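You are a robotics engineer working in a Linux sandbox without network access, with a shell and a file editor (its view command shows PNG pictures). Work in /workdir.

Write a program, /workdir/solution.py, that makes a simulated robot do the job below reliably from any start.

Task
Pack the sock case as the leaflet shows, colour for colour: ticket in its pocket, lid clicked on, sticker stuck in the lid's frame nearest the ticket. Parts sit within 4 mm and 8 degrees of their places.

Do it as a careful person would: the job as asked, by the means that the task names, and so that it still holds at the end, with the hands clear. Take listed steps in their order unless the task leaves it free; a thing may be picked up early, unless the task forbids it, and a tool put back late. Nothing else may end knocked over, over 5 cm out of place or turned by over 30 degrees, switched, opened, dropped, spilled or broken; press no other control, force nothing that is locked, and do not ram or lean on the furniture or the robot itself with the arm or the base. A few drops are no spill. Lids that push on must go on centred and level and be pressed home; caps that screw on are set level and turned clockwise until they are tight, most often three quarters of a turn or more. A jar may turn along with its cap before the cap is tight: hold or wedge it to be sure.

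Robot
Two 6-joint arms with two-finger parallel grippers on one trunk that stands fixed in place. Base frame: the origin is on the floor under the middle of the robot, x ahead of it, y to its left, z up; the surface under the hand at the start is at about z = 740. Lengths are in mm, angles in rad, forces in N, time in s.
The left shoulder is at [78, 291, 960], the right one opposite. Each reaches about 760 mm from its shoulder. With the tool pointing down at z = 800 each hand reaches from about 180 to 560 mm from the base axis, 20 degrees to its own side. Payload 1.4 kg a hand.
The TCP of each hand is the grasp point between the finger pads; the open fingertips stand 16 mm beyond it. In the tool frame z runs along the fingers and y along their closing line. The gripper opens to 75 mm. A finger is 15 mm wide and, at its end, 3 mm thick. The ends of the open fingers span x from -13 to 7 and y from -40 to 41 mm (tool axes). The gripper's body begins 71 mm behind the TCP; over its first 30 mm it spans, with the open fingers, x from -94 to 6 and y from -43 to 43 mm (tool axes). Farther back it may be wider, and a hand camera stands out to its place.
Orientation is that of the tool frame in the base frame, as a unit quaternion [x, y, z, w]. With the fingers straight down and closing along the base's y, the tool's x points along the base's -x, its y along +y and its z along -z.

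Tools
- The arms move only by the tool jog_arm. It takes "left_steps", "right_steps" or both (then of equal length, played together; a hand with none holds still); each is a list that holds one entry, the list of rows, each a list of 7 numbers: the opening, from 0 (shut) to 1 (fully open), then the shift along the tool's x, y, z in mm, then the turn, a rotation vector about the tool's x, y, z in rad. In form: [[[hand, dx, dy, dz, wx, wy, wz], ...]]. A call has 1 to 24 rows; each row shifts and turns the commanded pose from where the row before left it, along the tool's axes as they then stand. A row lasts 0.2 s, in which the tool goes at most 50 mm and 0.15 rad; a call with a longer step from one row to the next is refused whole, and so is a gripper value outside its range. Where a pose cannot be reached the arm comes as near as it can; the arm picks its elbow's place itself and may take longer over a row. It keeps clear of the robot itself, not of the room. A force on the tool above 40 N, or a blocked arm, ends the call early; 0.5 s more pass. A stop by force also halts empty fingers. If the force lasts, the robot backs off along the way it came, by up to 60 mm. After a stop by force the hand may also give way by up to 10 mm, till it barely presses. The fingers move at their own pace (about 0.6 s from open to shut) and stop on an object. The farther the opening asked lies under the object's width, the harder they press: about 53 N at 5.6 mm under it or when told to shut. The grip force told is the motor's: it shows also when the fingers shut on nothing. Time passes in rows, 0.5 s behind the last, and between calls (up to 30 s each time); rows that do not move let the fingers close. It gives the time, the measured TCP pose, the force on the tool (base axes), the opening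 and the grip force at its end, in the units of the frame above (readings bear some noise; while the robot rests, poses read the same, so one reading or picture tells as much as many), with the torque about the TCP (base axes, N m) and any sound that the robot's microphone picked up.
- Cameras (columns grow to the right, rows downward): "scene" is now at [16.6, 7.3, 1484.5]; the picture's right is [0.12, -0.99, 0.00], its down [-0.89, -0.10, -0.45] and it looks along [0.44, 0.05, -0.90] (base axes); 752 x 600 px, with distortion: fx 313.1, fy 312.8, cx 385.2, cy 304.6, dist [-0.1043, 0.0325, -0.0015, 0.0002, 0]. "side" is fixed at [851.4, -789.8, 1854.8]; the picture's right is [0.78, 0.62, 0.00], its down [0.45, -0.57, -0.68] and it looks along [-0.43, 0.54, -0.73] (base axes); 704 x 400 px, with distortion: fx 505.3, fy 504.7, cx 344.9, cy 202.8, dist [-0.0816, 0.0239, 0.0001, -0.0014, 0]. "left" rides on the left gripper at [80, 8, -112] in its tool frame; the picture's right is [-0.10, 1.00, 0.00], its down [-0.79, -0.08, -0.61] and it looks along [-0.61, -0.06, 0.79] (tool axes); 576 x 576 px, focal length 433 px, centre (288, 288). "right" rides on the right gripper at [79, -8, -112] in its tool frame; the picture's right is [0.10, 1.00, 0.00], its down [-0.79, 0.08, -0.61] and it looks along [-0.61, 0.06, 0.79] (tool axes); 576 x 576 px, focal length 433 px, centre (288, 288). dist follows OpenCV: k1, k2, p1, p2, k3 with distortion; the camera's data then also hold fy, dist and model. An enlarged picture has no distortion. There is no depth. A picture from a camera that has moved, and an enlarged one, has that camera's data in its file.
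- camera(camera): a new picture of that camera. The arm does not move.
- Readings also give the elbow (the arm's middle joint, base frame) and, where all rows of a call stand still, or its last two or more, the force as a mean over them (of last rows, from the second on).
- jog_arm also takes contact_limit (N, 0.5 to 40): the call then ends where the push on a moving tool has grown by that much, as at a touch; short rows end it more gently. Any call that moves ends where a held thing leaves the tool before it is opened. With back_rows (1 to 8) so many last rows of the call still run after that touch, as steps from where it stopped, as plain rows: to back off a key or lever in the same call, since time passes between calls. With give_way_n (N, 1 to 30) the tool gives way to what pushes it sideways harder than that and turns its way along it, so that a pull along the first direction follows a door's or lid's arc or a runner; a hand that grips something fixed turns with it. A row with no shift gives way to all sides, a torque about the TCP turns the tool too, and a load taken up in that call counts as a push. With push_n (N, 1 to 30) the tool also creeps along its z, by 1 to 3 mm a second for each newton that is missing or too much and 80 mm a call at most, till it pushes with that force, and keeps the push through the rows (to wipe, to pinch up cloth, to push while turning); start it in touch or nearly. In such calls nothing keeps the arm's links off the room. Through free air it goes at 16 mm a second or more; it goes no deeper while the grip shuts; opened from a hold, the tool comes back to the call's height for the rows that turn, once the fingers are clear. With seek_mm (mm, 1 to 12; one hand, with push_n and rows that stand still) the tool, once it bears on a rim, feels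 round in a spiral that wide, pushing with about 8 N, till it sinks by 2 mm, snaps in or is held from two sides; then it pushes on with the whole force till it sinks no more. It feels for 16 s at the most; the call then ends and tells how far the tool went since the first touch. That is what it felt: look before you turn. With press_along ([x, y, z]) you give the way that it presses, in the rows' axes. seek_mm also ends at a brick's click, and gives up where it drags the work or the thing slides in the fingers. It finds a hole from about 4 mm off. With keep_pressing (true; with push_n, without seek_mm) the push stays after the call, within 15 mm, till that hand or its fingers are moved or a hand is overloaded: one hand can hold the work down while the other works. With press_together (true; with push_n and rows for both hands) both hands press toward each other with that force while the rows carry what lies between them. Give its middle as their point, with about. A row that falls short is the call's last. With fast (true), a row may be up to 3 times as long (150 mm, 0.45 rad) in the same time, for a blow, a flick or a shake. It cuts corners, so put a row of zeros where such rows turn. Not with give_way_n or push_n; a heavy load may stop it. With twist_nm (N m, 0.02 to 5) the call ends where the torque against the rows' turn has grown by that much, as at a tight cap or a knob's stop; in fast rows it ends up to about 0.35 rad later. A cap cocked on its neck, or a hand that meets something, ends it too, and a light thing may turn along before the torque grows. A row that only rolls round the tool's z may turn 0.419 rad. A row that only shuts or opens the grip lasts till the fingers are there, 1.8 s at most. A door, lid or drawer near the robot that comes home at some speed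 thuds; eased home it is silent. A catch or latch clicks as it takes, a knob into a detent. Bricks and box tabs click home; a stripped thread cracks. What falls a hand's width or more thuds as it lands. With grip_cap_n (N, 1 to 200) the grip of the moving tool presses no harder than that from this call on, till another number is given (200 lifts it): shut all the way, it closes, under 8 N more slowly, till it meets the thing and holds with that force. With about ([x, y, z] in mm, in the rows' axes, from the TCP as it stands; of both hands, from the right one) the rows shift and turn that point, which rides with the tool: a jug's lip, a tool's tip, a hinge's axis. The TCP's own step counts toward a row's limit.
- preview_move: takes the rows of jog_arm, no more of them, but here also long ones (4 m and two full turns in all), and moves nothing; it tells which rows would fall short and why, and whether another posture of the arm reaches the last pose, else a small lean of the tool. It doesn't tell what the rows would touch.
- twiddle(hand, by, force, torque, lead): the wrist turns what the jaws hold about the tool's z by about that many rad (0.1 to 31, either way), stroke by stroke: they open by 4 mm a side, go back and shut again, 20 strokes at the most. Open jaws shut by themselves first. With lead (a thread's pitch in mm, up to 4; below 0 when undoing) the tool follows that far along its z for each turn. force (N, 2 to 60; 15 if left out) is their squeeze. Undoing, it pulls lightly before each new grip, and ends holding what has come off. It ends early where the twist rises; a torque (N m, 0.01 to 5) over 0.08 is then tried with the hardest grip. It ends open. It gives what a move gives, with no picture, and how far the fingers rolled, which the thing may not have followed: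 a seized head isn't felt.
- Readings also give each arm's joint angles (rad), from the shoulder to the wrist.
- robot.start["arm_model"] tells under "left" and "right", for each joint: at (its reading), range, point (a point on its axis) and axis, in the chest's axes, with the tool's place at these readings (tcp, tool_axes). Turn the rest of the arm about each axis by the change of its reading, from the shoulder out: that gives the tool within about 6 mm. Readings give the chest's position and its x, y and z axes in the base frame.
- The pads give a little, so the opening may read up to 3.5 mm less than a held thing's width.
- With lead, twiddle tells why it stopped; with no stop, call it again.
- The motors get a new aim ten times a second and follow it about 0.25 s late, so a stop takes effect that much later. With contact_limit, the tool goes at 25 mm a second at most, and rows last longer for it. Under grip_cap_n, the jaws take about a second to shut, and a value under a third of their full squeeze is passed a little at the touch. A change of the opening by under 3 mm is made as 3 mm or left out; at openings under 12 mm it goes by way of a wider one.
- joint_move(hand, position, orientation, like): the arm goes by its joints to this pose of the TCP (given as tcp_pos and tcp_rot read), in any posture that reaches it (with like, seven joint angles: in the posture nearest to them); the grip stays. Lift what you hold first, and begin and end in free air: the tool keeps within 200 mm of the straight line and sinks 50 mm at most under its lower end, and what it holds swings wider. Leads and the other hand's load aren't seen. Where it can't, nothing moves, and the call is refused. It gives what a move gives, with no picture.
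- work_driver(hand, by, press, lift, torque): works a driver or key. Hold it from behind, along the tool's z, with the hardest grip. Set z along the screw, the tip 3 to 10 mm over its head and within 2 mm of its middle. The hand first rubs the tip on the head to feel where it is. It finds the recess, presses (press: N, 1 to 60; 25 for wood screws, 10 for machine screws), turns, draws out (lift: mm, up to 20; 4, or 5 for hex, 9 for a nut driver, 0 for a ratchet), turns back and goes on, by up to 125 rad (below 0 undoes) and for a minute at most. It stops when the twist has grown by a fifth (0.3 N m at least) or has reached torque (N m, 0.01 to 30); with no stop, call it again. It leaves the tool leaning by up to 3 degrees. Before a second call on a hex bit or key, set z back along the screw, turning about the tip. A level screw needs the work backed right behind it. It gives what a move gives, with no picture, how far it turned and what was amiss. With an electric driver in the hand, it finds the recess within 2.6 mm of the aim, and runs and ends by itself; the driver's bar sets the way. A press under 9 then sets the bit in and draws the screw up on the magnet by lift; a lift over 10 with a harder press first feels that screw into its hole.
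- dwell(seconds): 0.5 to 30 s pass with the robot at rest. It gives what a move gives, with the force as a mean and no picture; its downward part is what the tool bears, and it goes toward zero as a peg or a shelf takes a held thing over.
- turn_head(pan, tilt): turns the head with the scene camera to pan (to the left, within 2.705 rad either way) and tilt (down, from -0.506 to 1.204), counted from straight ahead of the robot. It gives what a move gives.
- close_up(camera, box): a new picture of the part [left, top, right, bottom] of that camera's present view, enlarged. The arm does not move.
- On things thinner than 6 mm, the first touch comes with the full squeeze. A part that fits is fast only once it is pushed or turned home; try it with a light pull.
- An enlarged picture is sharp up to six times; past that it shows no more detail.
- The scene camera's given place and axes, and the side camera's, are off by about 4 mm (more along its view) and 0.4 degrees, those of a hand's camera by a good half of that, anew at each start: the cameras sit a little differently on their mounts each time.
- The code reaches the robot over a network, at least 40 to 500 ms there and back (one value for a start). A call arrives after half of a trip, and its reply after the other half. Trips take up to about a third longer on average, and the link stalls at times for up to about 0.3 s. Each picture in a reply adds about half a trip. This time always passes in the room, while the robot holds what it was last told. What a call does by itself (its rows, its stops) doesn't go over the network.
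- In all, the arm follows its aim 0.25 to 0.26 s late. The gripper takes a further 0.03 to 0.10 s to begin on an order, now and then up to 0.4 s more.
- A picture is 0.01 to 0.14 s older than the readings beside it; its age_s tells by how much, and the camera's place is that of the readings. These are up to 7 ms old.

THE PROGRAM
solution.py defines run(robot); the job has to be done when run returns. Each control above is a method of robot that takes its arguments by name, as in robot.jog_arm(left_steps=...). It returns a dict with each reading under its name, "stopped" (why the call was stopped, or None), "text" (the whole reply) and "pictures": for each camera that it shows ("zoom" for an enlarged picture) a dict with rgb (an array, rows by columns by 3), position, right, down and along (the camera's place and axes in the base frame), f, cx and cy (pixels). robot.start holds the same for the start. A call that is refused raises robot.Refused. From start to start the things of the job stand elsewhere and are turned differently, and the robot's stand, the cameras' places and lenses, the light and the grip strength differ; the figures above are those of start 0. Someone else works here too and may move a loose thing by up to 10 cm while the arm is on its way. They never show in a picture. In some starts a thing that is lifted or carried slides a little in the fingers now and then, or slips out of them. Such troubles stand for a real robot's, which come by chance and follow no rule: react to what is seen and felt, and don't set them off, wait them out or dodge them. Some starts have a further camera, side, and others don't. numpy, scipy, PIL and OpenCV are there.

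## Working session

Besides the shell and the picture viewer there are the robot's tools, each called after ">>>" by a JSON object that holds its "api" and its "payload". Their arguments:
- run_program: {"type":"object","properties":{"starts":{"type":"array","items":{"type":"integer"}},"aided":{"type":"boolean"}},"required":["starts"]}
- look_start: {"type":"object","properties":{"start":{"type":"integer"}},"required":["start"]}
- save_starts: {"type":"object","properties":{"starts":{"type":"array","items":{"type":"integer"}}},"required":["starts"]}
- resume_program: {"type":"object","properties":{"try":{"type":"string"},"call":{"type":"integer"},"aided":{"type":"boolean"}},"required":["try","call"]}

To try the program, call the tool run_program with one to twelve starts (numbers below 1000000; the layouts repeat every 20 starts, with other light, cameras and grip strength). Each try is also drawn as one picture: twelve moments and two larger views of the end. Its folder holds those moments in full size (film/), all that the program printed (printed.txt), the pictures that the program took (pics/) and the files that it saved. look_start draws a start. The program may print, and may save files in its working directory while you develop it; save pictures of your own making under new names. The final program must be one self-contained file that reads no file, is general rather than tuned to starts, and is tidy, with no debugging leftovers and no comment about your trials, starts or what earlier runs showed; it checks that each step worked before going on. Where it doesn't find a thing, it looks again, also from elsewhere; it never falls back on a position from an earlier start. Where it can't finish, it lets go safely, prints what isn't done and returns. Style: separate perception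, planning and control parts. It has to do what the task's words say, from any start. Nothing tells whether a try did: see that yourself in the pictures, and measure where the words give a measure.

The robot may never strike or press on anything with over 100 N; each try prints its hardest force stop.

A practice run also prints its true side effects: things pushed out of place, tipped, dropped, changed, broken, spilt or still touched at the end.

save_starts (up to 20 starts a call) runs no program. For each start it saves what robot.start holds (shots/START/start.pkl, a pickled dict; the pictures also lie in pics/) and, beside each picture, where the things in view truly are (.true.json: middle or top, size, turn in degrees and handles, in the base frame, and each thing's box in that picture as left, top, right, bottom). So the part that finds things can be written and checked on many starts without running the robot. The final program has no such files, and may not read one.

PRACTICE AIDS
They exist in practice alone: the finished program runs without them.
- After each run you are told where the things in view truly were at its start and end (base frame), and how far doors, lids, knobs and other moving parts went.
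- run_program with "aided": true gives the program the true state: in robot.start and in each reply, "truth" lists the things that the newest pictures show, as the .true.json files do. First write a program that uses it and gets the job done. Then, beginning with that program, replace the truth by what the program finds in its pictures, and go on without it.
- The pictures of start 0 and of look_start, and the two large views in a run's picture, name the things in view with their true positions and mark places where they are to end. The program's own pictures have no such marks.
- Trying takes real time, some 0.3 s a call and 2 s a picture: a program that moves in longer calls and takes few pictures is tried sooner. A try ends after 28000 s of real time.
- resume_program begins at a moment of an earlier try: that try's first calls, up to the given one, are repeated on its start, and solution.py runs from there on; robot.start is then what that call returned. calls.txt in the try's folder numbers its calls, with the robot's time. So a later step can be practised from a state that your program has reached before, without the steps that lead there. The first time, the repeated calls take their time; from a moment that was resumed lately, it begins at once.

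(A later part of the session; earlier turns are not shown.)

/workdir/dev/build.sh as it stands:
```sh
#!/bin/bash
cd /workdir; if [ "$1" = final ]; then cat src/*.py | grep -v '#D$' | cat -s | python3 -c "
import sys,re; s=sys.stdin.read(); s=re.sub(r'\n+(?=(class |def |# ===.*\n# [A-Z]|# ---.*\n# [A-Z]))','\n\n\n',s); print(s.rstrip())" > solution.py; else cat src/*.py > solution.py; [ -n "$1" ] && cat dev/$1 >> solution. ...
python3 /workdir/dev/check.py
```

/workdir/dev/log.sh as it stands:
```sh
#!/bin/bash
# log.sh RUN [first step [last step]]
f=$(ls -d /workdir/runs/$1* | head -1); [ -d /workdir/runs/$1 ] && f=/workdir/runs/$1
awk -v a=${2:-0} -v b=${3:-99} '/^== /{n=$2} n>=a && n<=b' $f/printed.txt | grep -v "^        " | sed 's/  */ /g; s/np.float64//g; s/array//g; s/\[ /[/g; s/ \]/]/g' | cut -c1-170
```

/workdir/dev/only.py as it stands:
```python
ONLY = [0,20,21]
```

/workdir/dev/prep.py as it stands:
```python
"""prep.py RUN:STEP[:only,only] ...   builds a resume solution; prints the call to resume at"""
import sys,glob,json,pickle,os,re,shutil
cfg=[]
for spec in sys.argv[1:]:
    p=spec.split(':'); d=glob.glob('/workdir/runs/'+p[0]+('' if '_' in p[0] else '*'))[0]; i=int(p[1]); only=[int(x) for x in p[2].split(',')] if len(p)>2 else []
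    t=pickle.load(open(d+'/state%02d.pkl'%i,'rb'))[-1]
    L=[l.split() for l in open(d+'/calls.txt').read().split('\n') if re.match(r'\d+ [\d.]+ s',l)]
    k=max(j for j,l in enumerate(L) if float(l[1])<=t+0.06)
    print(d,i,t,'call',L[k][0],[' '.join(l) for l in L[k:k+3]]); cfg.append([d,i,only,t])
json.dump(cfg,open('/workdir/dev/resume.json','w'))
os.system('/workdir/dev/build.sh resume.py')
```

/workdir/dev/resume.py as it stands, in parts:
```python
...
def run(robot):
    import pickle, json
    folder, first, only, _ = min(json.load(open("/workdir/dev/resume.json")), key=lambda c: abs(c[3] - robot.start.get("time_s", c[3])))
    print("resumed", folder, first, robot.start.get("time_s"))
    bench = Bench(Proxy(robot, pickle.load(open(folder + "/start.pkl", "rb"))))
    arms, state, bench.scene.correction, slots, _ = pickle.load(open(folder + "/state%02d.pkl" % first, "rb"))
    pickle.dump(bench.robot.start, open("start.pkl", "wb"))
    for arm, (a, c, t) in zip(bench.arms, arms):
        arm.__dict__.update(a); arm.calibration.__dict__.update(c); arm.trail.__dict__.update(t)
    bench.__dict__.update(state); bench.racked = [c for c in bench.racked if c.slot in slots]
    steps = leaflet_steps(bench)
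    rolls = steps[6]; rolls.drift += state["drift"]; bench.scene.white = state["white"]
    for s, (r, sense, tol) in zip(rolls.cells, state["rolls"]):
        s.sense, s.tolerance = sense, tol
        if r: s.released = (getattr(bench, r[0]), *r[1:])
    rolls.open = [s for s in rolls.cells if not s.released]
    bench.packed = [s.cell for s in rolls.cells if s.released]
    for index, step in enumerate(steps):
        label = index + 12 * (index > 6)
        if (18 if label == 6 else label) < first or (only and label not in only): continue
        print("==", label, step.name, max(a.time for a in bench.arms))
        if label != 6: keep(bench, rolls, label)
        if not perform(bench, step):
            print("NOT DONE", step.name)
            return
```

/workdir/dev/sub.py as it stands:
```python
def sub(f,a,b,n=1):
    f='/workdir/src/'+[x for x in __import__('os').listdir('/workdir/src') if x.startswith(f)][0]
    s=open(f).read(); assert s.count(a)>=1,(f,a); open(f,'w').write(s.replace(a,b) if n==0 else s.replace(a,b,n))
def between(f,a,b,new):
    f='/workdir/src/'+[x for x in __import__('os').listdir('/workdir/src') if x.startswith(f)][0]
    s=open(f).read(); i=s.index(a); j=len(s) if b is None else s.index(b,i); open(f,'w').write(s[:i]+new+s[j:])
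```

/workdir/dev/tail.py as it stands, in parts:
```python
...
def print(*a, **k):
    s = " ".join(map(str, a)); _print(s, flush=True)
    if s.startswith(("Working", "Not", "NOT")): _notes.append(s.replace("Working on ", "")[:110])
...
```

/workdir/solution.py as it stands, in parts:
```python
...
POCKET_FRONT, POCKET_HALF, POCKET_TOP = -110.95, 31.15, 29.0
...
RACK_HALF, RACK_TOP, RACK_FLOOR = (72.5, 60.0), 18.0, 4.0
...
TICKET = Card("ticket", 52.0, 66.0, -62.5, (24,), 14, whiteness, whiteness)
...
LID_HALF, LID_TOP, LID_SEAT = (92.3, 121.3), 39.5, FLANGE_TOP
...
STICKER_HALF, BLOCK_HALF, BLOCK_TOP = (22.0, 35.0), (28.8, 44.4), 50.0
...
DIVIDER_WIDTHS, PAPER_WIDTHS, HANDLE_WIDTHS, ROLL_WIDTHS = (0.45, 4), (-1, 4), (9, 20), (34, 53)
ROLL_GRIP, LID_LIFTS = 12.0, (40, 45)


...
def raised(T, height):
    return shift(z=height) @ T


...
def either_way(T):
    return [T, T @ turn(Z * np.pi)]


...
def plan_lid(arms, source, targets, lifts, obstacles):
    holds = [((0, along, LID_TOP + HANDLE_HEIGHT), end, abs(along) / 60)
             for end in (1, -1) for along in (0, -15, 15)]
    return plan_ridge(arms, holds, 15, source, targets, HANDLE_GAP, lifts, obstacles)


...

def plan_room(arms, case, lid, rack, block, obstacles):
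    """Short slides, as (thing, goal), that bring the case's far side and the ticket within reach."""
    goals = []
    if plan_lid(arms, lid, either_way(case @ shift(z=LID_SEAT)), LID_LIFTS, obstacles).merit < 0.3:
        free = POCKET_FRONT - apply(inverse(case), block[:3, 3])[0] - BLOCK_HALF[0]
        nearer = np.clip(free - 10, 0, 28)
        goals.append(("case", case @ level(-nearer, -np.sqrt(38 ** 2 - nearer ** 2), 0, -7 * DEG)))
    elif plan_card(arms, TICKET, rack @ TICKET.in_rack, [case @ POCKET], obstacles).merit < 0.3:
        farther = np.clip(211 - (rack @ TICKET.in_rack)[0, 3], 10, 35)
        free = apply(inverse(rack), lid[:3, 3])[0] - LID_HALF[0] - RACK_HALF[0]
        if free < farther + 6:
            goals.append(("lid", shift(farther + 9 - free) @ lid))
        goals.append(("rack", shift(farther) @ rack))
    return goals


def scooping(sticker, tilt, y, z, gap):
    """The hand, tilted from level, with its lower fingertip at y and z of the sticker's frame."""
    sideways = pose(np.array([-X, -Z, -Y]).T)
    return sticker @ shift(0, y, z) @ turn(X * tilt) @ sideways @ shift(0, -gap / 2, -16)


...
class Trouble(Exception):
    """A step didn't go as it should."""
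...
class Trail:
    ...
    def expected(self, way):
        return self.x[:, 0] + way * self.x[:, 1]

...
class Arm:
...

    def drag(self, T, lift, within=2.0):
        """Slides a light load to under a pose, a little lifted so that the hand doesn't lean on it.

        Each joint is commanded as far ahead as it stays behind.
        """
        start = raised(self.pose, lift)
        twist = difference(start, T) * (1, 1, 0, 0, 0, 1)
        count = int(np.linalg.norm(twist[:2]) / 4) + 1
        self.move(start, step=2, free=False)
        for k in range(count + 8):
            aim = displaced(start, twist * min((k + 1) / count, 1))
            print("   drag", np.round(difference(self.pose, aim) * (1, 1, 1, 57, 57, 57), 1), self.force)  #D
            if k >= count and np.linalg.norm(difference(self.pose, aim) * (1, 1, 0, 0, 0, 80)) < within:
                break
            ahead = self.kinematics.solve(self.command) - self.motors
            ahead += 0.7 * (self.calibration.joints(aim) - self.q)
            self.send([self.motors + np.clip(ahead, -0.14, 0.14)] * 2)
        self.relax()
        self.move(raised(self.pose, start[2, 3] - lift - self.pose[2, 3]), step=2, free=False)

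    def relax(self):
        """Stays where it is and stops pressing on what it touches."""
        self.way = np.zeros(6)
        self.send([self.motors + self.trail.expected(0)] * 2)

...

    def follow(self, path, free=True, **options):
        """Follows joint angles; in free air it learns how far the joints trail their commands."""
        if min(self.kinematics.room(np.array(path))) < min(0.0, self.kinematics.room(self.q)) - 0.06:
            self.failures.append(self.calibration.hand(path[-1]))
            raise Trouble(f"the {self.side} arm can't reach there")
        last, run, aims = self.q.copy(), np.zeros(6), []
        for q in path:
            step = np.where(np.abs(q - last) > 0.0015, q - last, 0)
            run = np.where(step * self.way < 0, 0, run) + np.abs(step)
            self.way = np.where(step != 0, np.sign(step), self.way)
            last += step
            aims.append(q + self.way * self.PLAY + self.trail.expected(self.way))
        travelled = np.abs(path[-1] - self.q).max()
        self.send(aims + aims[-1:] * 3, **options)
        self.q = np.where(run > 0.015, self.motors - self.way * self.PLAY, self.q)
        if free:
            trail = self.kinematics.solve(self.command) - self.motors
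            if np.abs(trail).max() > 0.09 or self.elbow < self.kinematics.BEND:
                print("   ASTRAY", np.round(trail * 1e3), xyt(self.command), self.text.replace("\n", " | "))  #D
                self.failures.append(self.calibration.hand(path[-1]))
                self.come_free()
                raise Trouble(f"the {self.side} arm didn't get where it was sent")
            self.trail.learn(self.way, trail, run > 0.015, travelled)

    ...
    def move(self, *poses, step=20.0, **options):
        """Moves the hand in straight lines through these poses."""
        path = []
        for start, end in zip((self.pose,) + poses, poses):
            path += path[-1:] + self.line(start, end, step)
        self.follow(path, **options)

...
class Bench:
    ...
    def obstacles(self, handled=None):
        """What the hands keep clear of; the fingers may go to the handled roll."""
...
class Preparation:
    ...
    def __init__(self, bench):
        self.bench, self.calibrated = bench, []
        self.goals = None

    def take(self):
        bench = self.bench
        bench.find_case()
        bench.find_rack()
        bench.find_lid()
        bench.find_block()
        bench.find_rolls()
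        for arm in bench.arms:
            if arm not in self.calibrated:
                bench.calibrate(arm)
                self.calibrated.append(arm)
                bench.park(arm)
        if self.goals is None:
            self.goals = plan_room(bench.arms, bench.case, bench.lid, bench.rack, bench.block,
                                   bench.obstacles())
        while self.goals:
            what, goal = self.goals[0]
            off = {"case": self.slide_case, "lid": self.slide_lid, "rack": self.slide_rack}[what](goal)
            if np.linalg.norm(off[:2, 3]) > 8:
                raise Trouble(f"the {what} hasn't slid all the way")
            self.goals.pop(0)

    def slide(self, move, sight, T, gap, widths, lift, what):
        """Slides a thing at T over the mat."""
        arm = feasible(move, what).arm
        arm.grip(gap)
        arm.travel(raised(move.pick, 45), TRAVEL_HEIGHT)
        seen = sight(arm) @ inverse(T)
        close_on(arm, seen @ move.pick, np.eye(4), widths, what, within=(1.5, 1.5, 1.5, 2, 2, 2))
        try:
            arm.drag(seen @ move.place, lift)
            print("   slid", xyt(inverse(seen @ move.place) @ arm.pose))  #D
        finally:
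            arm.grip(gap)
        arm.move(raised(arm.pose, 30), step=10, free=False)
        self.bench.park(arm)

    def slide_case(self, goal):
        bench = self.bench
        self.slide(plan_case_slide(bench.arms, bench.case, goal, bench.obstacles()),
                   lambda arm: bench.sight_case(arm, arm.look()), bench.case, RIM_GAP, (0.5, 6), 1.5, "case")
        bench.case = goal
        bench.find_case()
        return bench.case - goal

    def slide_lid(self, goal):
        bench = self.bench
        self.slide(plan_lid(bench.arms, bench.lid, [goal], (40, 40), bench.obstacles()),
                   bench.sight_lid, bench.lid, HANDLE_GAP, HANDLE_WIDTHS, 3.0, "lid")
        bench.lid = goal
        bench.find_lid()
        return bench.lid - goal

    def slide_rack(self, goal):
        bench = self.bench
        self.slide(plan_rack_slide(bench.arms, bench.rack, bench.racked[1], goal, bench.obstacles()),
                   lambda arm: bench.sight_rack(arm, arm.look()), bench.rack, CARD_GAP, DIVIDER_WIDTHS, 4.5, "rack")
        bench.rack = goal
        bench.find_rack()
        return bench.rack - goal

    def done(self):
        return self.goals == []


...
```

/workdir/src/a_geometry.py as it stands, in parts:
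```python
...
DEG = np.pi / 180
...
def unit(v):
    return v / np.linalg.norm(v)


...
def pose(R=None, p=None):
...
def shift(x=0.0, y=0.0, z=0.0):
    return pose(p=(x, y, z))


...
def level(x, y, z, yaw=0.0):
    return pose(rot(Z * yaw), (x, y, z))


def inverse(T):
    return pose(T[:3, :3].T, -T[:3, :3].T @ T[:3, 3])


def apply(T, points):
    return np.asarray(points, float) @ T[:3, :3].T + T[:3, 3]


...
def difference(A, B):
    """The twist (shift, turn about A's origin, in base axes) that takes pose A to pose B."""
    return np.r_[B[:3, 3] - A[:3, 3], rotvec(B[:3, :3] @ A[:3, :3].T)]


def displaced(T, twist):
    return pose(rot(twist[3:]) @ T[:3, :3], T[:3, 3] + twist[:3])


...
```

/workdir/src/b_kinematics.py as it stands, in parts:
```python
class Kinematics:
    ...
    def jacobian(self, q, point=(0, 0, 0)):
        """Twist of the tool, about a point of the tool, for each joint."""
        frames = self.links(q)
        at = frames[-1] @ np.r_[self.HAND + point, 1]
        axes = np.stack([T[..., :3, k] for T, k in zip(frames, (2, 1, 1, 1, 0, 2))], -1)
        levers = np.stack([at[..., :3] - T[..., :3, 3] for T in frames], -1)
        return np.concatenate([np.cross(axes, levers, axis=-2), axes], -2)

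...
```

```bash
cd /workdir; dev/log.sh 036_start77 0 0 | grep -E "plan|slid|find (rack|lid)|gap|sight|Working" | cut -c1-140 | sed -n 8,70p; for s in 71 72 74; do echo == $s; dev/log.sh 036_start$s 0 0 | grep -E "plan|slid|find (rack|lid)|gap|sight|Working" | cut -c1-140;  dev/log.sh 036_start$s 19 19 | grep -E "plan|find rack|gap|Working"; done; echo == 75; dev/log.sh 036_start75 19 19 | head -40 | cut -c1-250
```

```text
 plan rack right 1.0 pitch 5
 sight rack 0.8 193 [-0.6 -0.8 1.3 -0.4 1. 0.5]
 gap 1.3 [0.1 0. 0.4 0.1 0.1 -0.3]
 slid [3.7 -8. -1. 2.2 0.9 0.5]
 find rack [275.6 -263.6 749. 0. 0. 0.] 0.81
Working on the things found and within reach: the rack hasn't slid all the way
 find rack [275.6 -263.6 749. 0. 0. 0.] 0.82
 find lid [441.9 -264.3 749. 0. 0. 0.5] 1.0
 plan rack right 1.0 pitch 5
 sight rack 0.74 189 [-0.6 -3.7 0.6 -0.4 1.2 0.6]
 gap 1.2 [-0.1 -0.2 -0.3 -0.1 0.2 -0.1]
 slid [0.1 2.5 -1.9 -0.4 0.4 -0.]
 find rack [264. -264.4 749. 0. 0. 0.3] 0.81
Working on the things found and within reach: the rack hasn't slid all the way
 find rack [264. -264.4 749. 0. 0. 0.3] 0.8
 find lid [441.9 -264.2 749. 0. 0. 0.5] 1.0
 plan rack right 1.0 pitch 5
 sight rack 0.7 175 [-0.6 -0.5 1. 0. 0.9 0.5]
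 gap 1.1 [-0.3 -0.1 -0. 0.1 -0. -0.2]
 slid [0.7 2.4 -0.9 -0.5 0. 0.1]
 find rack [263.7 -264.3 749. 0. 0. 0.3] 0.8
Working on the things found and within reach: the rack hasn't slid all the way
 find rack [263.7 -264.3 749. 0. 0. 0.3] 0.79
 find lid [441.9 -264.2 749. 0. 0. 0.5] 1.0
 plan rack right 1.0 pitch 5
 sight rack 0.68 172 [-0.5 -0.6 1. -0.1 1.1 0.6]
 gap 1.1 [0.2 1. 0.7 0.2 0.1 -0.2]
 slid [-0.1 2.4 -1.6 -0.6 0.4 0.]
 find rack [264. -264.1 749. 0. 0. 0.4] 0.79
Working on the things found and within reach: the rack hasn't slid all the way
 find rack [264. -264.1 749. 0. 0. 0.4] 0.79
 find lid [441.9 -264.2 749. 0. 0. 0.5] 1.0
 plan rack right 1.0 pitch 5
 sight rack 0.73 182 [-0.5 0.2 0.7 -0. 0.5 0.5]
 gap 1.1 [-0.3 0. 0.5 0.1 0.1 0.]
 slid [-1.2 2.1 0. -0.7 0.1 -0.]
 find rack [264.2 -264. 749. 0. 0. 0.5] 0.78
Working on the things found and within reach: the rack hasn't slid all the way
 find rack [264.2 -264. 749. 0. 0. 0.5] 0.77
 find lid [441.9 -264.2 749. 0. 0. 0.5] 1.0
 plan rack right 1.0 pitch 5
 sight rack 0.68 174 [-1.1 -3.9 0.5 -0.3 1.3 0.6]
 gap 1.3 [0.5 -0.1 0.4 0.4 0. 0.1]
 slid [0.5 2. -0.3 -0.3 0.4 -0.1]
 find rack [264.2 -264. 749. 0. 0. 0.5] 0.76
Working on the things found and within reach: the rack hasn't slid all the way
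 find rack [264.2 -264. 749. 0. 0. 0.4] 0.76
 find lid [441.9 -264.2 749. 0. 0. 0.5] 1.0
 plan rack right 1.0 pitch 5
 sight rack 0.68 171 [-0.5 -0.8 0.5 -0.1 1.3 0.5]
 gap 1.2 [0.7 -0.3 0.4 0.2 -0.2 0.1]
 slid [1.2 2.1 -0.3 -0.4 -0.5 0.1]
 find rack [264.5 -263.9 749. 0. 0. 0.3] 0.71
Working on the things found and within reach: the rack hasn't slid all the way
 find rack [264.5 -263.9 749. 0. 0. 0.3] 0.71
 find lid [441.9 -264.2 749. 0. 0. 0.5] 1.0
 plan rack right 1.0 pitch 5
 sight rack 0.69 172 [0. 3. 1.5 0.2 0.6 0.5]
 gap 1.2 [0.3 -0.5 -0.7 0.2 0.1 -0.2]
 slid [-0.9 1.6 -0.5 -0.4 -0.1 -0.1]
 find rack [265. -263.9 749. 0. 0. 0.4] 0.73
Working on the things found and within reach: the rack hasn't slid all the way
 find rack [265. -263.9 749. 0. 0. 0.4] 0.73
== 71
 find rack [236.9 -206.8 749. 0. 0. 0.3] 0.83
 find lid [416.8 -216. 749. 0. 0. 0.4] 1.0
 plan lid right 1.0 pitch 5
 sight lid 0.9 155 [-3. -0.2 0.4 0.1 0.3 0.3]
 gap 15.5 [-0.5 -0.2 1.9 0.1 0.2 0.2]
 slid [0.8 2.8 1.5 -0. 0.1 0.1]
 find lid [440.9 -216.4 749. 0. 0. 0.7] 1.0
 plan rack right 1.0 pitch 5
 sight rack 0.87 204 [-2. 0.1 2. -0.1 0.5 0.3]
 gap 1.3 [-0.5 -0.3 -0.5 0.1 -0.3 -0.]
 slid [-0.4 -1. -0.5 0. -0.1 -0.]
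 find rack [271.2 -206.6 749. 0. 0. 0.7] 0.91
 find rack [273. -207.4 749. 0. 0. 1.7] 0.77
 plan ticket right 0.95 pitch 5
 gap 0.4 [-0.2 -0.8 -0.3 0.2 0. 0.]
== 72
 find rack [241.7 -209.7 749. 0. 0. 0.4] 0.75
 find lid [421.8 -218.7 749. 0. 0. 0.5] 1.0
 plan lid right 1.0 pitch 5
 sight lid 0.89 158 [-0.9 1.7 -0.9 0.1 0.4 0.2]
 gap 15.6 [-0.5 -2.7 -1.6 0.7 0. 0.5]
 slid [-0.1 3. -2.5 0.6 -0.1 -0.]
 find lid [441.8 -219.2 749. 0. 0. 0.8] 1.0
 plan rack right 1.0 pitch 5
 sight rack 0.83 160 [0.2 -0.6 -1. -0. 0.2 0.1]
 gap 1.1 [-0.2 -1.4 -0.4 0.3 -0.1 0.1]
 slid [-0. -3.6 -1. 1.4 -0.3 -0.3]
 find rack [275.3 -208.9 749. 0. 0. 0.9] 0.84
 find rack [272. -209. 749. 0. 0. -0.3] 0.79
 plan ticket right 1.0 pitch 10
 gap 0.4 [1.4 -1.4 0.5 0.5 -0. -0.1]
== 74
 find rack [232.8 -211.9 749. 0. 0. 0.1] 0.83
 find lid [412.8 -221.8 749. 0. 0. 0.2] 1.0
 plan lid right 1.0 pitch 5
 sight lid 0.91 169 [-9.6 -0.7 -0.7 -0. 0.5 0.2]
 gap 15.6 [-1.5 1.2 1.2 -0.2 -0. 0.]
 slid [-0.7 1. 0.8 -0.6 -0.1 -0.1]
 find lid [443. -221.5 749. 0. 0. 0.5] 1.0
 plan rack right 1.0 pitch 5
 sight rack 0.66 162 [-8.6 -0.7 1.6 -0. 0.5 -0.3]
 gap 1.1 [-0.8 1.6 0.4 -0.2 0.2 -0.1]
 slid [0.6 2.3 -1.2 -0.9 0.1 0.2]
 find rack [268.1 -212.6 749. 0. 0. -0.] 0.86
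 find rack [276.1 -214.4 749. 0. 0. 2.] 0.77
 plan ticket right 1.0 pitch 5
 gap 0.4 [0.4 1.9 0.2 -0.3 0.1 -0.4]
== 75
== 19 the ticket in its place 1341.7
 find case [401.3 -116.1 749. 0. 0. -0.1] 0.85
 find rack [232.2 -417.1 749. 0. 0. -0.3] 0.76
 plan ticket right 0.5 pitch 25
 sight rack 0.89 205 [-4.4 11.4 5.7 -0.5 1.1 -0.]
 racked 0.81 44 [0.4 0.3 0. -0. -0.1 -0.]
 ! right hand out of reach, approached as far as the arm can: row 1 (row 1: the arm would meet the robot's body; short by 11.0 mm and 0.052 rad)
Working on the ticket in its place: the right arm can't reach there
 find case [401.3 -116.1 749. 0. 0. -0.1] 0.85
 find rack [232.2 -417.1 749. 0. 0. -0.3] 0.75
 plan ticket right 0.19 pitch 10
 sight rack 0.84 230 [-1.4 2. 0.6 -0.5 0.8 0.1]
 racked 0.94 51 [0.3 0.2 -0.1 -0. 0. 0.1]
 ! right hand out of reach, approached as far as the arm can: row 1 (row 1: the arm would meet the robot's body; short by 9.0 mm and 0.035 rad)
Working on the ticket in its place: the right arm can't reach there
 find case [401.3 -116.1 749. 0. 0. -0.1] 0.86
 find rack [232.2 -417.1 749. 0. 0. -0.3] 0.74
 plan ticket right 0.15 pitch 20
 ! right hand out of reach, approached as far as the arm can: row 15 (row 15: the arm would meet the robot's body; short by 11.0 mm and 0.0 rad)
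 sight rack 0.88 215 [-4.8 11.4 4.9 -0.7 1.1 -0.1]
 racked 0.81 44 [0.5 0.2 0. -0. -0. -0.]
 ! right hand out of reach, approached as far as the arm can: row 1 (row 1: the arm would meet the robot's body; short by 11.0 mm and 0.052 rad)
Working on the ticket in its place: the right arm can't reach there
 find case [401.3 -116.1 749. 0. 0. -0.1] 0.85
 find rack [232.2 -417.1 749. 0. 0. -0.3] 0.75
 plan ticket right 0.06 pitch 10
 ! right hand out of reach, approached as far as the arm can: row 4 (row 4: the arm would meet the robot's body; short by 14.0 mm and 0.0 rad)
 sight rack 0.85 232 [-1.3 2. 0.3 -0.7 0.6 0.1]
 racked 0.97 35 [0.6 0.1 -0. -0. -0.1 0.1]
 ! right hand out of reach, approached as far as the arm can: row 1 (row 1: the arm would meet the robot's body; short by 12.0 mm and 0.035 rad)
Working on the ticket in its place: the right arm can't reach there
 find case [401.3 -116.1 749. 0. 0. -0.1] 0.85
 find rack [232.2 -417.1 749. 0. 0. -0.3] 0.74
 plan ticket right 0.02 pitch 10
 ! right hand out of reach, approached as far as the arm can: row 5 (row 5: the arm would meet the robot's body; short by 12.0 mm and 0.0 rad)
 sight rack 0.88 244 [-1.8 2.3 -0.1 -0.5 0.6 0.]
 racked 1.0 54 [0.3 0.1 0. 0. 0. 0.2]
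 ! right hand out of reach, approached as far as the arm can: row 1 (row 1: the arm would meet the robot's body; short by 9.0 mm and 0.017 rad)
Working on the ticket in its place: the right arm can't reach there
 find case [401.3 -116.1 749. 0. 0. -0.1] 0.86
```

View /workdir/runs/036_start77/film.png

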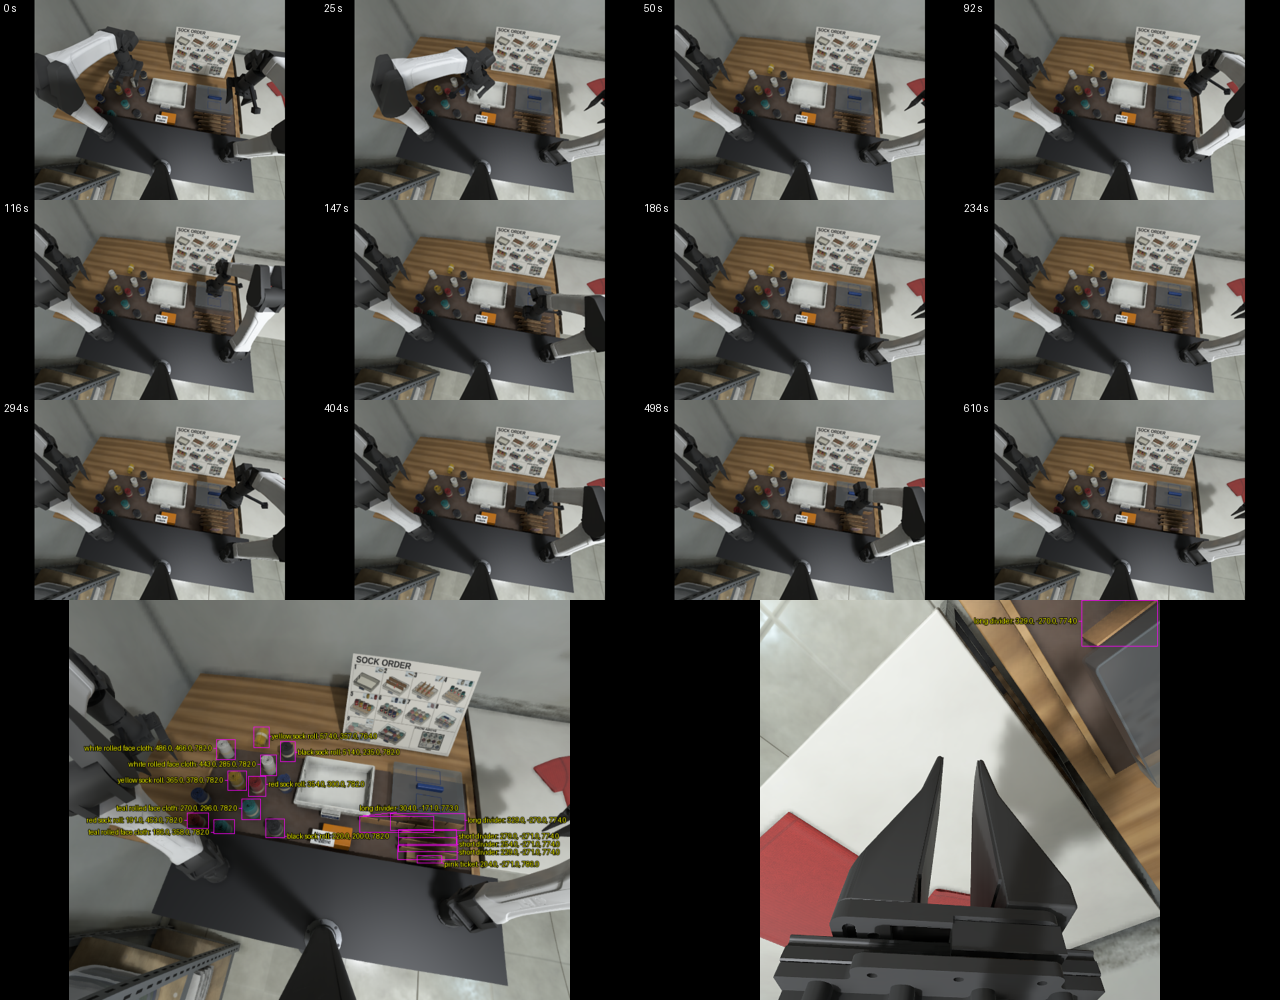

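```bash
cd /workdir; cat > /tmp/e.py <<'EOF'
import sys; sys.path.insert(0,'/workdir/dev')
from sub import *
between('h_','    def drag(self, T, lift, within=2.0):','    def relax(self):','''    def drag(self, T, lift, within=2.0):
        """Slides a light load to under a pose, a little lifted so that the hand doesn't lean on it.

        The pull is level, and grows while the load stays behind.
        """
        start = raised(self.pose, lift)
        twist, pull = difference(start, T) * (1, 1, 0, 0, 0, 1), np.zeros(6)
        count = int(np.linalg.norm(twist[:2]) / 4) + 1
        self.move(start, step=2, free=False)
        for k in range(1, count + 10):
            aim = displaced(start, twist * min(k / count, 1))
            self.move(aim, free=False, bend=pull @ self.kinematics.jacobian(self.q) / self.STIFFNESS)
            lag = difference(self.pose, aim)
            print("   drag", np.round(lag * (1, 1, 1, 57, 57, 57), 1), np.round(pull, 1), self.force)  #D
            if k >= count and np.linalg.norm(lag * (1, 1, 0, 0, 0, 80)) < within:
                break
            pull += np.clip(lag * (0.15, 0.15, 0, 0, 0, 4000), -1, 1) * (1, 1, 0, 0, 0, 0) + lag * (0, 0, 0, 0, 0, 4000)
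        self.relax()
        self.move(raised(self.pose, start[2, 3] - lift - self.pose[2, 3]), step=2, free=False)

''')
sub('h_','''            pull += np.clip(lag * (0.15, 0.15, 0, 0, 0, 4000), -1, 1) * (1, 1, 0, 0, 0, 0) + lag * (0, 0, 0, 0, 0, 4000)
''','''            pull += np.clip(lag, -7, 7) * (0.15, 0.15, 0, 0, 0, 4000)
''')
sub('h_','''    def follow(self, path, free=True, **options):
        """Follows joint angles; in free air it learns how far the joints trail their commands."""''','''    def follow(self, path, free=True, bend=0.0, **options):
        """Follows joint angles, bend beyond them; in free air it learns how far the joints trail."""''')
sub('h_','aims.append(q + self.way * self.PLAY + self.trail.expected(self.way))','aims.append(q + bend + self.way * self.PLAY + self.trail.expected(self.way))')
between('g_','def plan_room(','def scooping(','''def plan_room(arms, case, lid, rack, block, obstacles):
    """Short slides, as (thing, start, goal), that bring the case's far side and the ticket within reach."""
    slides, farther = [], min(NEAREST_CARD - (rack @ TICKET.in_rack)[0, 3], 35)
    if plan_lid(arms, lid, either_way(case @ shift(z=LID_SEAT)), LID_LIFTS, obstacles).merit < 0.3:
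        free = POCKET_FRONT - apply(inverse(case), block[:3, 3])[0] - BLOCK_HALF[0]
        nearer = np.clip(free - 10, 0, 28)
        slides.append(("case", case, case @ level(-nearer, -np.sqrt(38 ** 2 - nearer ** 2), 0, -7 * DEG)))
    elif farther > 12:
        free = apply(inverse(rack), lid[:3, 3])[0] - LID_HALF[0] - RACK_HALF[0]
        if free < farther + 6:
            slides.append(("lid", lid, shift(farther + 9 - free) @ lid))
        slides.append(("rack", rack, shift(farther) @ rack))
    return slides


''')
sub('g_','ROLL_GRIP, LID_LIFTS = 12.0, (40, 45)','ROLL_GRIP, LID_LIFTS = 12.0, (40, 45)\nNEAREST_CARD = 211.0  # nearer than this, the robot\'s body is in the hand\'s way')
between('k_','        if self.goals is None:','    def slide(self','''        if self.slides is None:
            self.slides = plan_room(bench.arms, bench.case, bench.lid, bench.rack, bench.block,
                                    bench.obstacles())
        while self.slides:
            what, start, goal = self.slides[0]
            now = {"case": self.slide_case, "lid": self.slide_lid, "rack": self.slide_rack}[what](goal)
            if (goal - now)[:2, 3] @ unit((goal - start)[:2, 3]) > 8 and bench.strictness == 1:
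                raise Trouble(f"the {what} hasn't slid all the way")
            self.slides.pop(0)

''')
sub('k_','self.goals = None','self.slides = None')
sub('k_','return self.goals == []','return self.slides == []')
sub('k_','return bench.case - goal','return bench.case')
sub('k_','return bench.lid - goal','return bench.lid')
sub('k_','return bench.rack - goal','return bench.rack')
sub('k_','''    def slide_rack(self, goal):
        bench = self.bench
''','''    def slide_rack(self, goal):
        """Only across its slots does the rack go with a divider."""
        bench = self.bench
        goal = bench.rack @ shift((inverse(bench.rack) @ goal)[0, 3])
''')
EOF
python3 /tmp/e.py; grep -n "def jacobian" -A10 src/b_kinematics.py; grep -n "def unit" -A3 src/a_geometry.py; grep -n goals dev/resume.py dev/prep.py dev/tail.py; echo 'ONLY=[0]' > dev/only.py; dev/build.sh only.py; tail -25 solution.py
```

```text
31:    def jacobian(self, q, point=(0, 0, 0)):
32-        """Twist of the tool, about a point of the tool, for each joint."""
33-        frames = self.links(q)
34-        at = frames[-1] @ np.r_[self.HAND + point, 1]
35-        axes = np.stack([T[..., :3, k] for T, k in zip(frames, (2, 1, 1, 1, 0, 2))], -1)
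36-        levers = np.stack([at[..., :3] - T[..., :3, 3] for T in frames], -1)
37-        return np.concatenate([np.cross(axes, levers, axis=-2), axes], -2)
38-
39-    def solve(self, T):
40-        """Joint angles for a pose; out of reach the elbow lies straight."""
41-        R = T[..., :3, :3]
31:def unit(v):
32-    return v / np.linalg.norm(v)
33-
34-
        keep(bench, steps[6], label)  #D
        if not perform(bench, step, 4 if isinstance(step, RollsStep) else 10):
            print("Not done:", "; ".join(step.name for step in steps[index:]))
            return
    print("The case is packed.")


ONLY = None  #D
def keep(bench, rolls, index):  #D
    import pickle  #D
    skip = ("robot", "kinematics", "calibration", "trail")  #D
    arms = [({k: v for k, v in a.__dict__.items() if k not in skip}, {k: v for k, v in a.calibration.__dict__.items() if k not in skip}, a.trail.__dict__) for a in bench.arms]  #D
    state = {k: v for k, v in bench.__dict__.items() if k not in ("robot", "left", "right", "arms", "scene", "racked", "loose", "shown")}  #D
    state["rolls"] = [(s.released and (s.released[0].side, *s.released[1:]), s.sense, s.tolerance) for s in rolls.cells]  #D
    state["drift"], state["white"] = rolls.drift, bench.scene.white  #D
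    pickle.dump((arms, state, bench.scene.correction, [c.slot for c in bench.racked], max(a.time for a in bench.arms)), open("state%02d.pkl" % index, "wb"))  #D
ONLY=[0]

_run, _print, _notes = run, print, []
def print(*a, **k):
    s = " ".join(map(str, a)); _print(s, flush=True)
    if s.startswith(("Working", "Not", "NOT")): _notes.append(s.replace("Working on ", "")[:110])
def run(robot):
    try: _run(robot)
    finally: _print(" " * 2600 + "\n".join(_notes[:12]))
```

```bash
cd /workdir; cat > /tmp/e.py <<'EOF'
import sys; sys.path.insert(0,'/workdir/dev')
from sub import *
sub('k_','if (goal - now)[:2, 3] @ unit((goal - start)[:2, 3]) > 8 and','if abs((goal - now)[:2, 3] @ unit((goal - start)[:2, 3])) > 8 and')
sub('k_','''hasn't slid all the way''','''hasn't slid as far as it should''')
EOF
python3 /tmp/e.py; dev/build.sh only.py
```

```text
(no output)
```

>>> {"api": "run_program", "payload": {"starts": [77,75,72,61,73], "aided": true}}

```text
start 77: the program ran to its end; ended at 179 s after 88 calls; force stops 0; side effects: none; picture: runs/037_start77/film.png
truly, at the start (base frame, mm): long divider middle [296.0, -260.0, 774.0], turned -90.0 degrees; long divider middle [271.0, -260.0, 774.0], turned -90.0 degrees; short divider middle [246.0, -260.0, 774.0], turned -90.0 degrees; short divider middle [221.0, -260.0, 774.0], turned -90.0 degrees; short divider middle [196.0, -260.0, 774.0], turned -90.0 degrees; teal rolled face cloth middle [270.0, 296.0, 782.0], turned -90.0 degrees; white rolled face cloth middle [443.0, 285.0, 782.0], turned 7.0 degrees; white rolled face cloth middle [486.0, 466.0, 782.0], turned -157.0 degrees; teal rolled face cloth middle [186.0, 358.0, 782.0], turned 5.0 degrees; red sock roll middle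 [354.0, 300.0, 782.0], turned 8.0 degrees; yellow sock roll middle [574.0, 357.0, 764.0], turned 91.0 degrees; red sock roll middle [191.0, 453.0, 782.0], turned -1.0 degrees; yellow sock roll middle [365.0, 378.0, 782.0], turned -121.0 degrees; black sock roll middle [514.0, 235.0, 782.0], turned -143.0 degrees; black sock roll middle [220.0, 200.0, 782.0], turned 37.0 degrees; blue sock roll middle [380.0, 211.0, 782.0], turned -86.0 degrees
truly, at the end (base frame, mm): long divider middle [330.0, -257.0, 774.0], turned -90.0 degrees; long divider middle [305.0, -260.0, 774.0], turned -90.0 degrees; short divider middle [280.0, -257.0, 774.0], turned -90.0 degrees; short divider middle [255.0, -258.0, 774.0], turned -90.0 degrees; short divider middle [230.0, -258.0, 774.0], turned -90.0 degrees; pink ticket middle [206.0, -258.0, 786.0], turned -90.0 degrees; teal rolled face cloth middle [270.0, 296.0, 782.0], turned -90.0 degrees; white rolled face cloth middle [443.0, 285.0, 782.0], turned 7.0 degrees; white rolled face cloth middle [486.0, 466.0, 782.0], turned -157.0 degrees; teal rolled face cloth middle [186.0, 358.0, 782.0], turned 5.0 degrees; red sock roll middle [354.0, 300.0, 782.0], turned 8.0 degrees; yellow sock roll middle [574.0, 357.0, 764.0], turned 91.0 degrees; red sock roll middle [191.0, 453.0, 782.0], turned -1.0 degrees; yellow sock roll middle [365.0, 378.0, 782.0], turned -121.0 degrees; black sock roll middle [514.0, 235.0, 782.0], turned -143.0 degrees; black sock roll middle [220.0, 200.0, 782.0], turned 37.0 degrees

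start 75: the program ran to its end; ended at 198 s after 81 calls; force stops 0; side effects: none; picture: runs/037_start75/film.png
truly, at the start (base frame, mm): long divider middle [296.0, -410.0, 774.0], turned -90.0 degrees; long divider middle [271.0, -410.0, 774.0], turned -90.0 degrees; short divider middle [246.0, -410.0, 774.0], turned -90.0 degrees; short divider middle [221.0, -410.0, 774.0], turned -90.0 degrees; short divider middle [196.0, -410.0, 774.0], turned -90.0 degrees; pink ticket middle [171.0, -410.0, 786.0], turned -90.0 degrees; teal rolled face cloth middle [296.0, 139.0, 782.0], turned -91.0 degrees; white rolled face cloth middle [369.0, 56.0, 782.0], turned -176.0 degrees; white rolled face cloth middle [460.0, 282.0, 782.0], turned 73.0 degrees; teal rolled face cloth middle [211.0, 220.0, 782.0], turned 64.0 degrees; red sock roll middle [472.0, 70.0, 782.0], turned -6.0 degrees; yellow sock roll middle [288.0, 235.0, 782.0], turned 78.0 degrees; red sock roll middle [365.0, 310.0, 782.0], turned -168.0 degrees; yellow sock roll middle [261.0, 318.0, 782.0], turned 40.0 degrees; black sock roll middle [453.0, 199.0, 782.0], turned 109.0 degrees; black sock roll middle [220.0, -19.0, 782.0], turned 102.0 degrees
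truly, at the end (base frame, mm): long divider middle [327.0, -410.0, 774.0], turned -90.0 degrees; long divider middle [302.0, -408.0, 774.0], turned -90.0 degrees; short divider middle [277.0, -410.0, 774.0], turned -90.0 degrees; short divider middle [252.0, -410.0, 774.0], turned -90.0 degrees; short divider middle [227.0, -410.0, 774.0], turned -90.0 degrees; pink ticket middle [203.0, -410.0, 786.0], turned -90.0 degrees; teal rolled face cloth middle [296.0, 139.0, 782.0], turned -91.0 degrees; white rolled face cloth middle [369.0, 56.0, 782.0], turned -176.0 degrees; white rolled face cloth middle [460.0, 282.0, 782.0], turned 73.0 degrees; teal rolled face cloth middle [211.0, 220.0, 782.0], turned 64.0 degrees; red sock roll middle [472.0, 70.0, 782.0], turned -6.0 degrees; yellow sock roll middle [288.0, 235.0, 782.0], turned 78.0 degrees; red sock roll middle [365.0, 310.0, 782.0], turned -168.0 degrees; yellow sock roll middle [261.0, 318.0, 782.0], turned 40.0 degrees; black sock roll middle [453.0, 199.0, 782.0], turned 109.0 degrees; black sock roll middle [220.0, -19.0, 782.0], turned 102.0 degrees

start 72: the program ran to its end; ended at 225 s after 100 calls; force stops 0; side effects: none; picture: runs/037_start72/film.png
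truly, at the start (base frame, mm): long divider middle [296.0, -210.0, 774.0], turned -90.0 degrees; long divider middle [271.0, -210.0, 774.0], turned -90.0 degrees; short divider middle [246.0, -210.0, 774.0], turned -90.0 degrees; short divider middle [221.0, -210.0, 774.0], turned -90.0 degrees; short divider middle [196.0, -210.0, 774.0], turned -90.0 degrees; pink ticket middle [171.0, -210.0, 786.0], turned -90.0 degrees; teal rolled face cloth middle [212.0, 346.0, 782.0], turned 125.0 degrees; white rolled face cloth middle [506.0, 344.0, 782.0], turned -146.0 degrees; white rolled face cloth middle [460.0, 510.0, 782.0], turned 4.0 degrees; teal rolled face cloth middle [294.0, 344.0, 782.0], turned 113.0 degrees; red sock roll middle [261.0, 426.0, 782.0], turned 109.0 degrees; yellow sock roll middle [460.0, 428.0, 782.0], turned 145.0 degrees; red sock roll middle [365.0, 510.0, 782.0], turned -168.0 degrees; yellow sock roll middle [365.0, 428.0, 782.0], turned -121.0 degrees; black sock roll middle [460.0, 264.0, 782.0], turned -74.0 degrees; black sock roll middle [369.0, 344.0, 782.0], turned -15.0 degrees
truly, at the end (base frame, mm): long divider middle [324.0, -209.0, 774.0], turned -90.0 degrees; long divider middle [298.0, -211.0, 774.0], turned -90.0 degrees; short divider middle [274.0, -209.0, 774.0], turned -90.0 degrees; short divider middle [249.0, -209.0, 774.0], turned -90.0 degrees; short divider middle [223.0, -209.0, 774.0], turned -90.0 degrees; pink ticket middle [199.0, -209.0, 786.0], turned -90.0 degrees; teal rolled face cloth middle [212.0, 346.0, 782.0], turned 125.0 degrees; white rolled face cloth middle [506.0, 344.0, 782.0], turned -146.0 degrees; white rolled face cloth middle [460.0, 510.0, 782.0], turned 4.0 degrees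; teal rolled face cloth middle [294.0, 344.0, 782.0], turned 113.0 degrees; red sock roll middle [261.0, 426.0, 782.0], turned 109.0 degrees; yellow sock roll middle [460.0, 428.0, 782.0], turned 145.0 degrees; red sock roll middle [365.0, 510.0, 782.0], turned -168.0 degrees; yellow sock roll middle [365.0, 428.0, 782.0], turned -121.0 degrees; black sock roll middle [460.0, 264.0, 782.0], turned -74.0 degrees; black sock roll middle [369.0, 344.0, 782.0], turned -15.0 degrees
                                                                                                                                                                                                                                                                                                                                                                                                                                                                                                                                                                                                                                                                                                                                                                                                                                                                                                                                                                                                                                                                                                                                                                                                                                                                                                                                                                                                                                                                                                                                                                                                                                                                                                                                                                                                                                                                                                                                                                                            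                                                                                                                                                                                                                                                                                                                                                                                                                                                                                                     the things found and within reach: the right hand's camera doesn't show the lid where it should be

start 61: the program ran to its end; ended at 154 s after 66 calls; force stops 0; side effects: none; picture: runs/037_start61/film.png
truly, at the start (base frame, mm): long divider middle [446.0, -210.0, 774.0], turned -90.0 degrees; long divider middle [421.0, -210.0, 774.0], turned -90.0 degrees; short divider middle [396.0, -210.0, 774.0], turned -90.0 degrees; short divider middle [371.0, -210.0, 774.0], turned -90.0 degrees; short divider middle [346.0, -210.0, 774.0], turned -90.0 degrees; pink ticket middle [321.0, -210.0, 786.0], turned -90.0 degrees; teal rolled face cloth middle [402.0, 335.0, 782.0], turned -88.0 degrees; white rolled face cloth middle [623.0, 337.0, 782.0], turned -26.0 degrees; white rolled face cloth middle [610.0, 510.0, 782.0], turned 4.0 degrees; teal rolled face cloth middle [371.0, 425.0, 782.0], turned -115.0 degrees; red sock roll middle [341.0, 313.0, 782.0], turned -3.0 degrees; yellow sock roll middle [575.0, 430.0, 782.0], turned -89.0 degrees; red sock roll middle [493.0, 519.0, 782.0], turned -7.0 degrees; yellow sock roll middle [505.0, 369.0, 782.0], turned 73.0 degrees; black sock roll middle [610.0, 264.0, 782.0], turned -74.0 degrees; black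 sock roll middle [397.0, 236.0, 782.0], turned -100.0 degrees
truly, at the end (base frame, mm): long divider middle [446.0, -210.0, 774.0], turned -90.0 degrees; long divider middle [421.0, -210.0, 774.0], turned -90.0 degrees; short divider middle [396.0, -210.0, 774.0], turned -90.0 degrees; short divider middle [371.0, -210.0, 774.0], turned -90.0 degrees; short divider middle [346.0, -210.0, 774.0], turned -90.0 degrees; pink ticket middle [321.0, -210.0, 786.0], turned -90.0 degrees; teal rolled face cloth middle [402.0, 335.0, 782.0], turned -88.0 degrees; white rolled face cloth middle [623.0, 337.0, 782.0], turned -26.0 degrees; white rolled face cloth middle [610.0, 510.0, 782.0], turned 4.0 degrees; teal rolled face cloth middle [371.0, 425.0, 782.0], turned -115.0 degrees; red sock roll middle [341.0, 313.0, 782.0], turned -3.0 degrees; yellow sock roll middle [575.0, 430.0, 782.0], turned -89.0 degrees; red sock roll middle [493.0, 519.0, 782.0], turned -7.0 degrees; yellow sock roll middle [505.0, 369.0, 782.0], turned 73.0 degrees; black sock roll middle [610.0, 264.0, 782.0], turned -74.0 degrees; black sock roll middle [397.0, 236.0, 782.0], turned -100.0 degrees

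start 73: the program ran to its end; ended at 132 s after 65 calls; force stops 0; side effects: none; picture: runs/037_start73/film.png
truly, at the start (base frame, mm): long divider middle [446.0, -210.0, 774.0], turned -90.0 degrees; long divider middle [421.0, -210.0, 774.0], turned -90.0 degrees; short divider middle [396.0, -210.0, 774.0], turned -90.0 degrees; short divider middle [371.0, -210.0, 774.0], turned -90.0 degrees; short divider middle [346.0, -210.0, 774.0], turned -90.0 degrees; pink ticket middle [321.0, -210.0, 786.0], turned -90.0 degrees; teal rolled face cloth middle [523.0, 259.0, 782.0], turned 162.0 degrees; white rolled face cloth middle [527.0, 427.0, 782.0], turned -125.0 degrees; white rolled face cloth middle [521.0, 500.0, 782.0], turned 96.0 degrees; teal rolled face cloth middle [342.0, 436.0, 782.0], turned -94.0 degrees; red sock roll middle [433.0, 526.0, 782.0], turned -124.0 degrees; yellow sock roll middle [624.0, 430.0, 782.0], turned -42.0 degrees; red sock roll middle [340.0, 321.0, 782.0], turned 88.0 degrees; yellow sock roll middle [446.0, 283.0, 782.0], turned -81.0 degrees; black sock roll middle [610.0, 264.0, 782.0], turned -74.0 degrees; black sock roll middle [359.0, 185.0, 782.0], turned 120.0 degrees
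truly, at the end (base frame, mm): long divider middle [446.0, -210.0, 774.0], turned -90.0 degrees; long divider middle [421.0, -210.0, 774.0], turned -90.0 degrees; short divider middle [396.0, -210.0, 774.0], turned -90.0 degrees; short divider middle [371.0, -210.0, 774.0], turned -90.0 degrees; short divider middle [346.0, -210.0, 774.0], turned -90.0 degrees; pink ticket middle [321.0, -210.0, 786.0], turned -90.0 degrees; teal rolled face cloth middle [523.0, 259.0, 782.0], turned 162.0 degrees; white rolled face cloth middle [527.0, 427.0, 782.0], turned -125.0 degrees; white rolled face cloth middle [521.0, 500.0, 782.0], turned 96.0 degrees; teal rolled face cloth middle [342.0, 436.0, 782.0], turned -94.0 degrees; red sock roll middle [433.0, 526.0, 782.0], turned -124.0 degrees; yellow sock roll middle [624.0, 430.0, 782.0], turned -42.0 degrees; red sock roll middle [340.0, 321.0, 782.0], turned 88.0 degrees; yellow sock roll middle [446.0, 283.0, 782.0], turned -81.0 degrees; black sock roll middle [610.0, 264.0, 782.0], turned -74.0 degrees; black sock roll middle [359.0, 185.0, 782.0], turned 120.0 degrees
```

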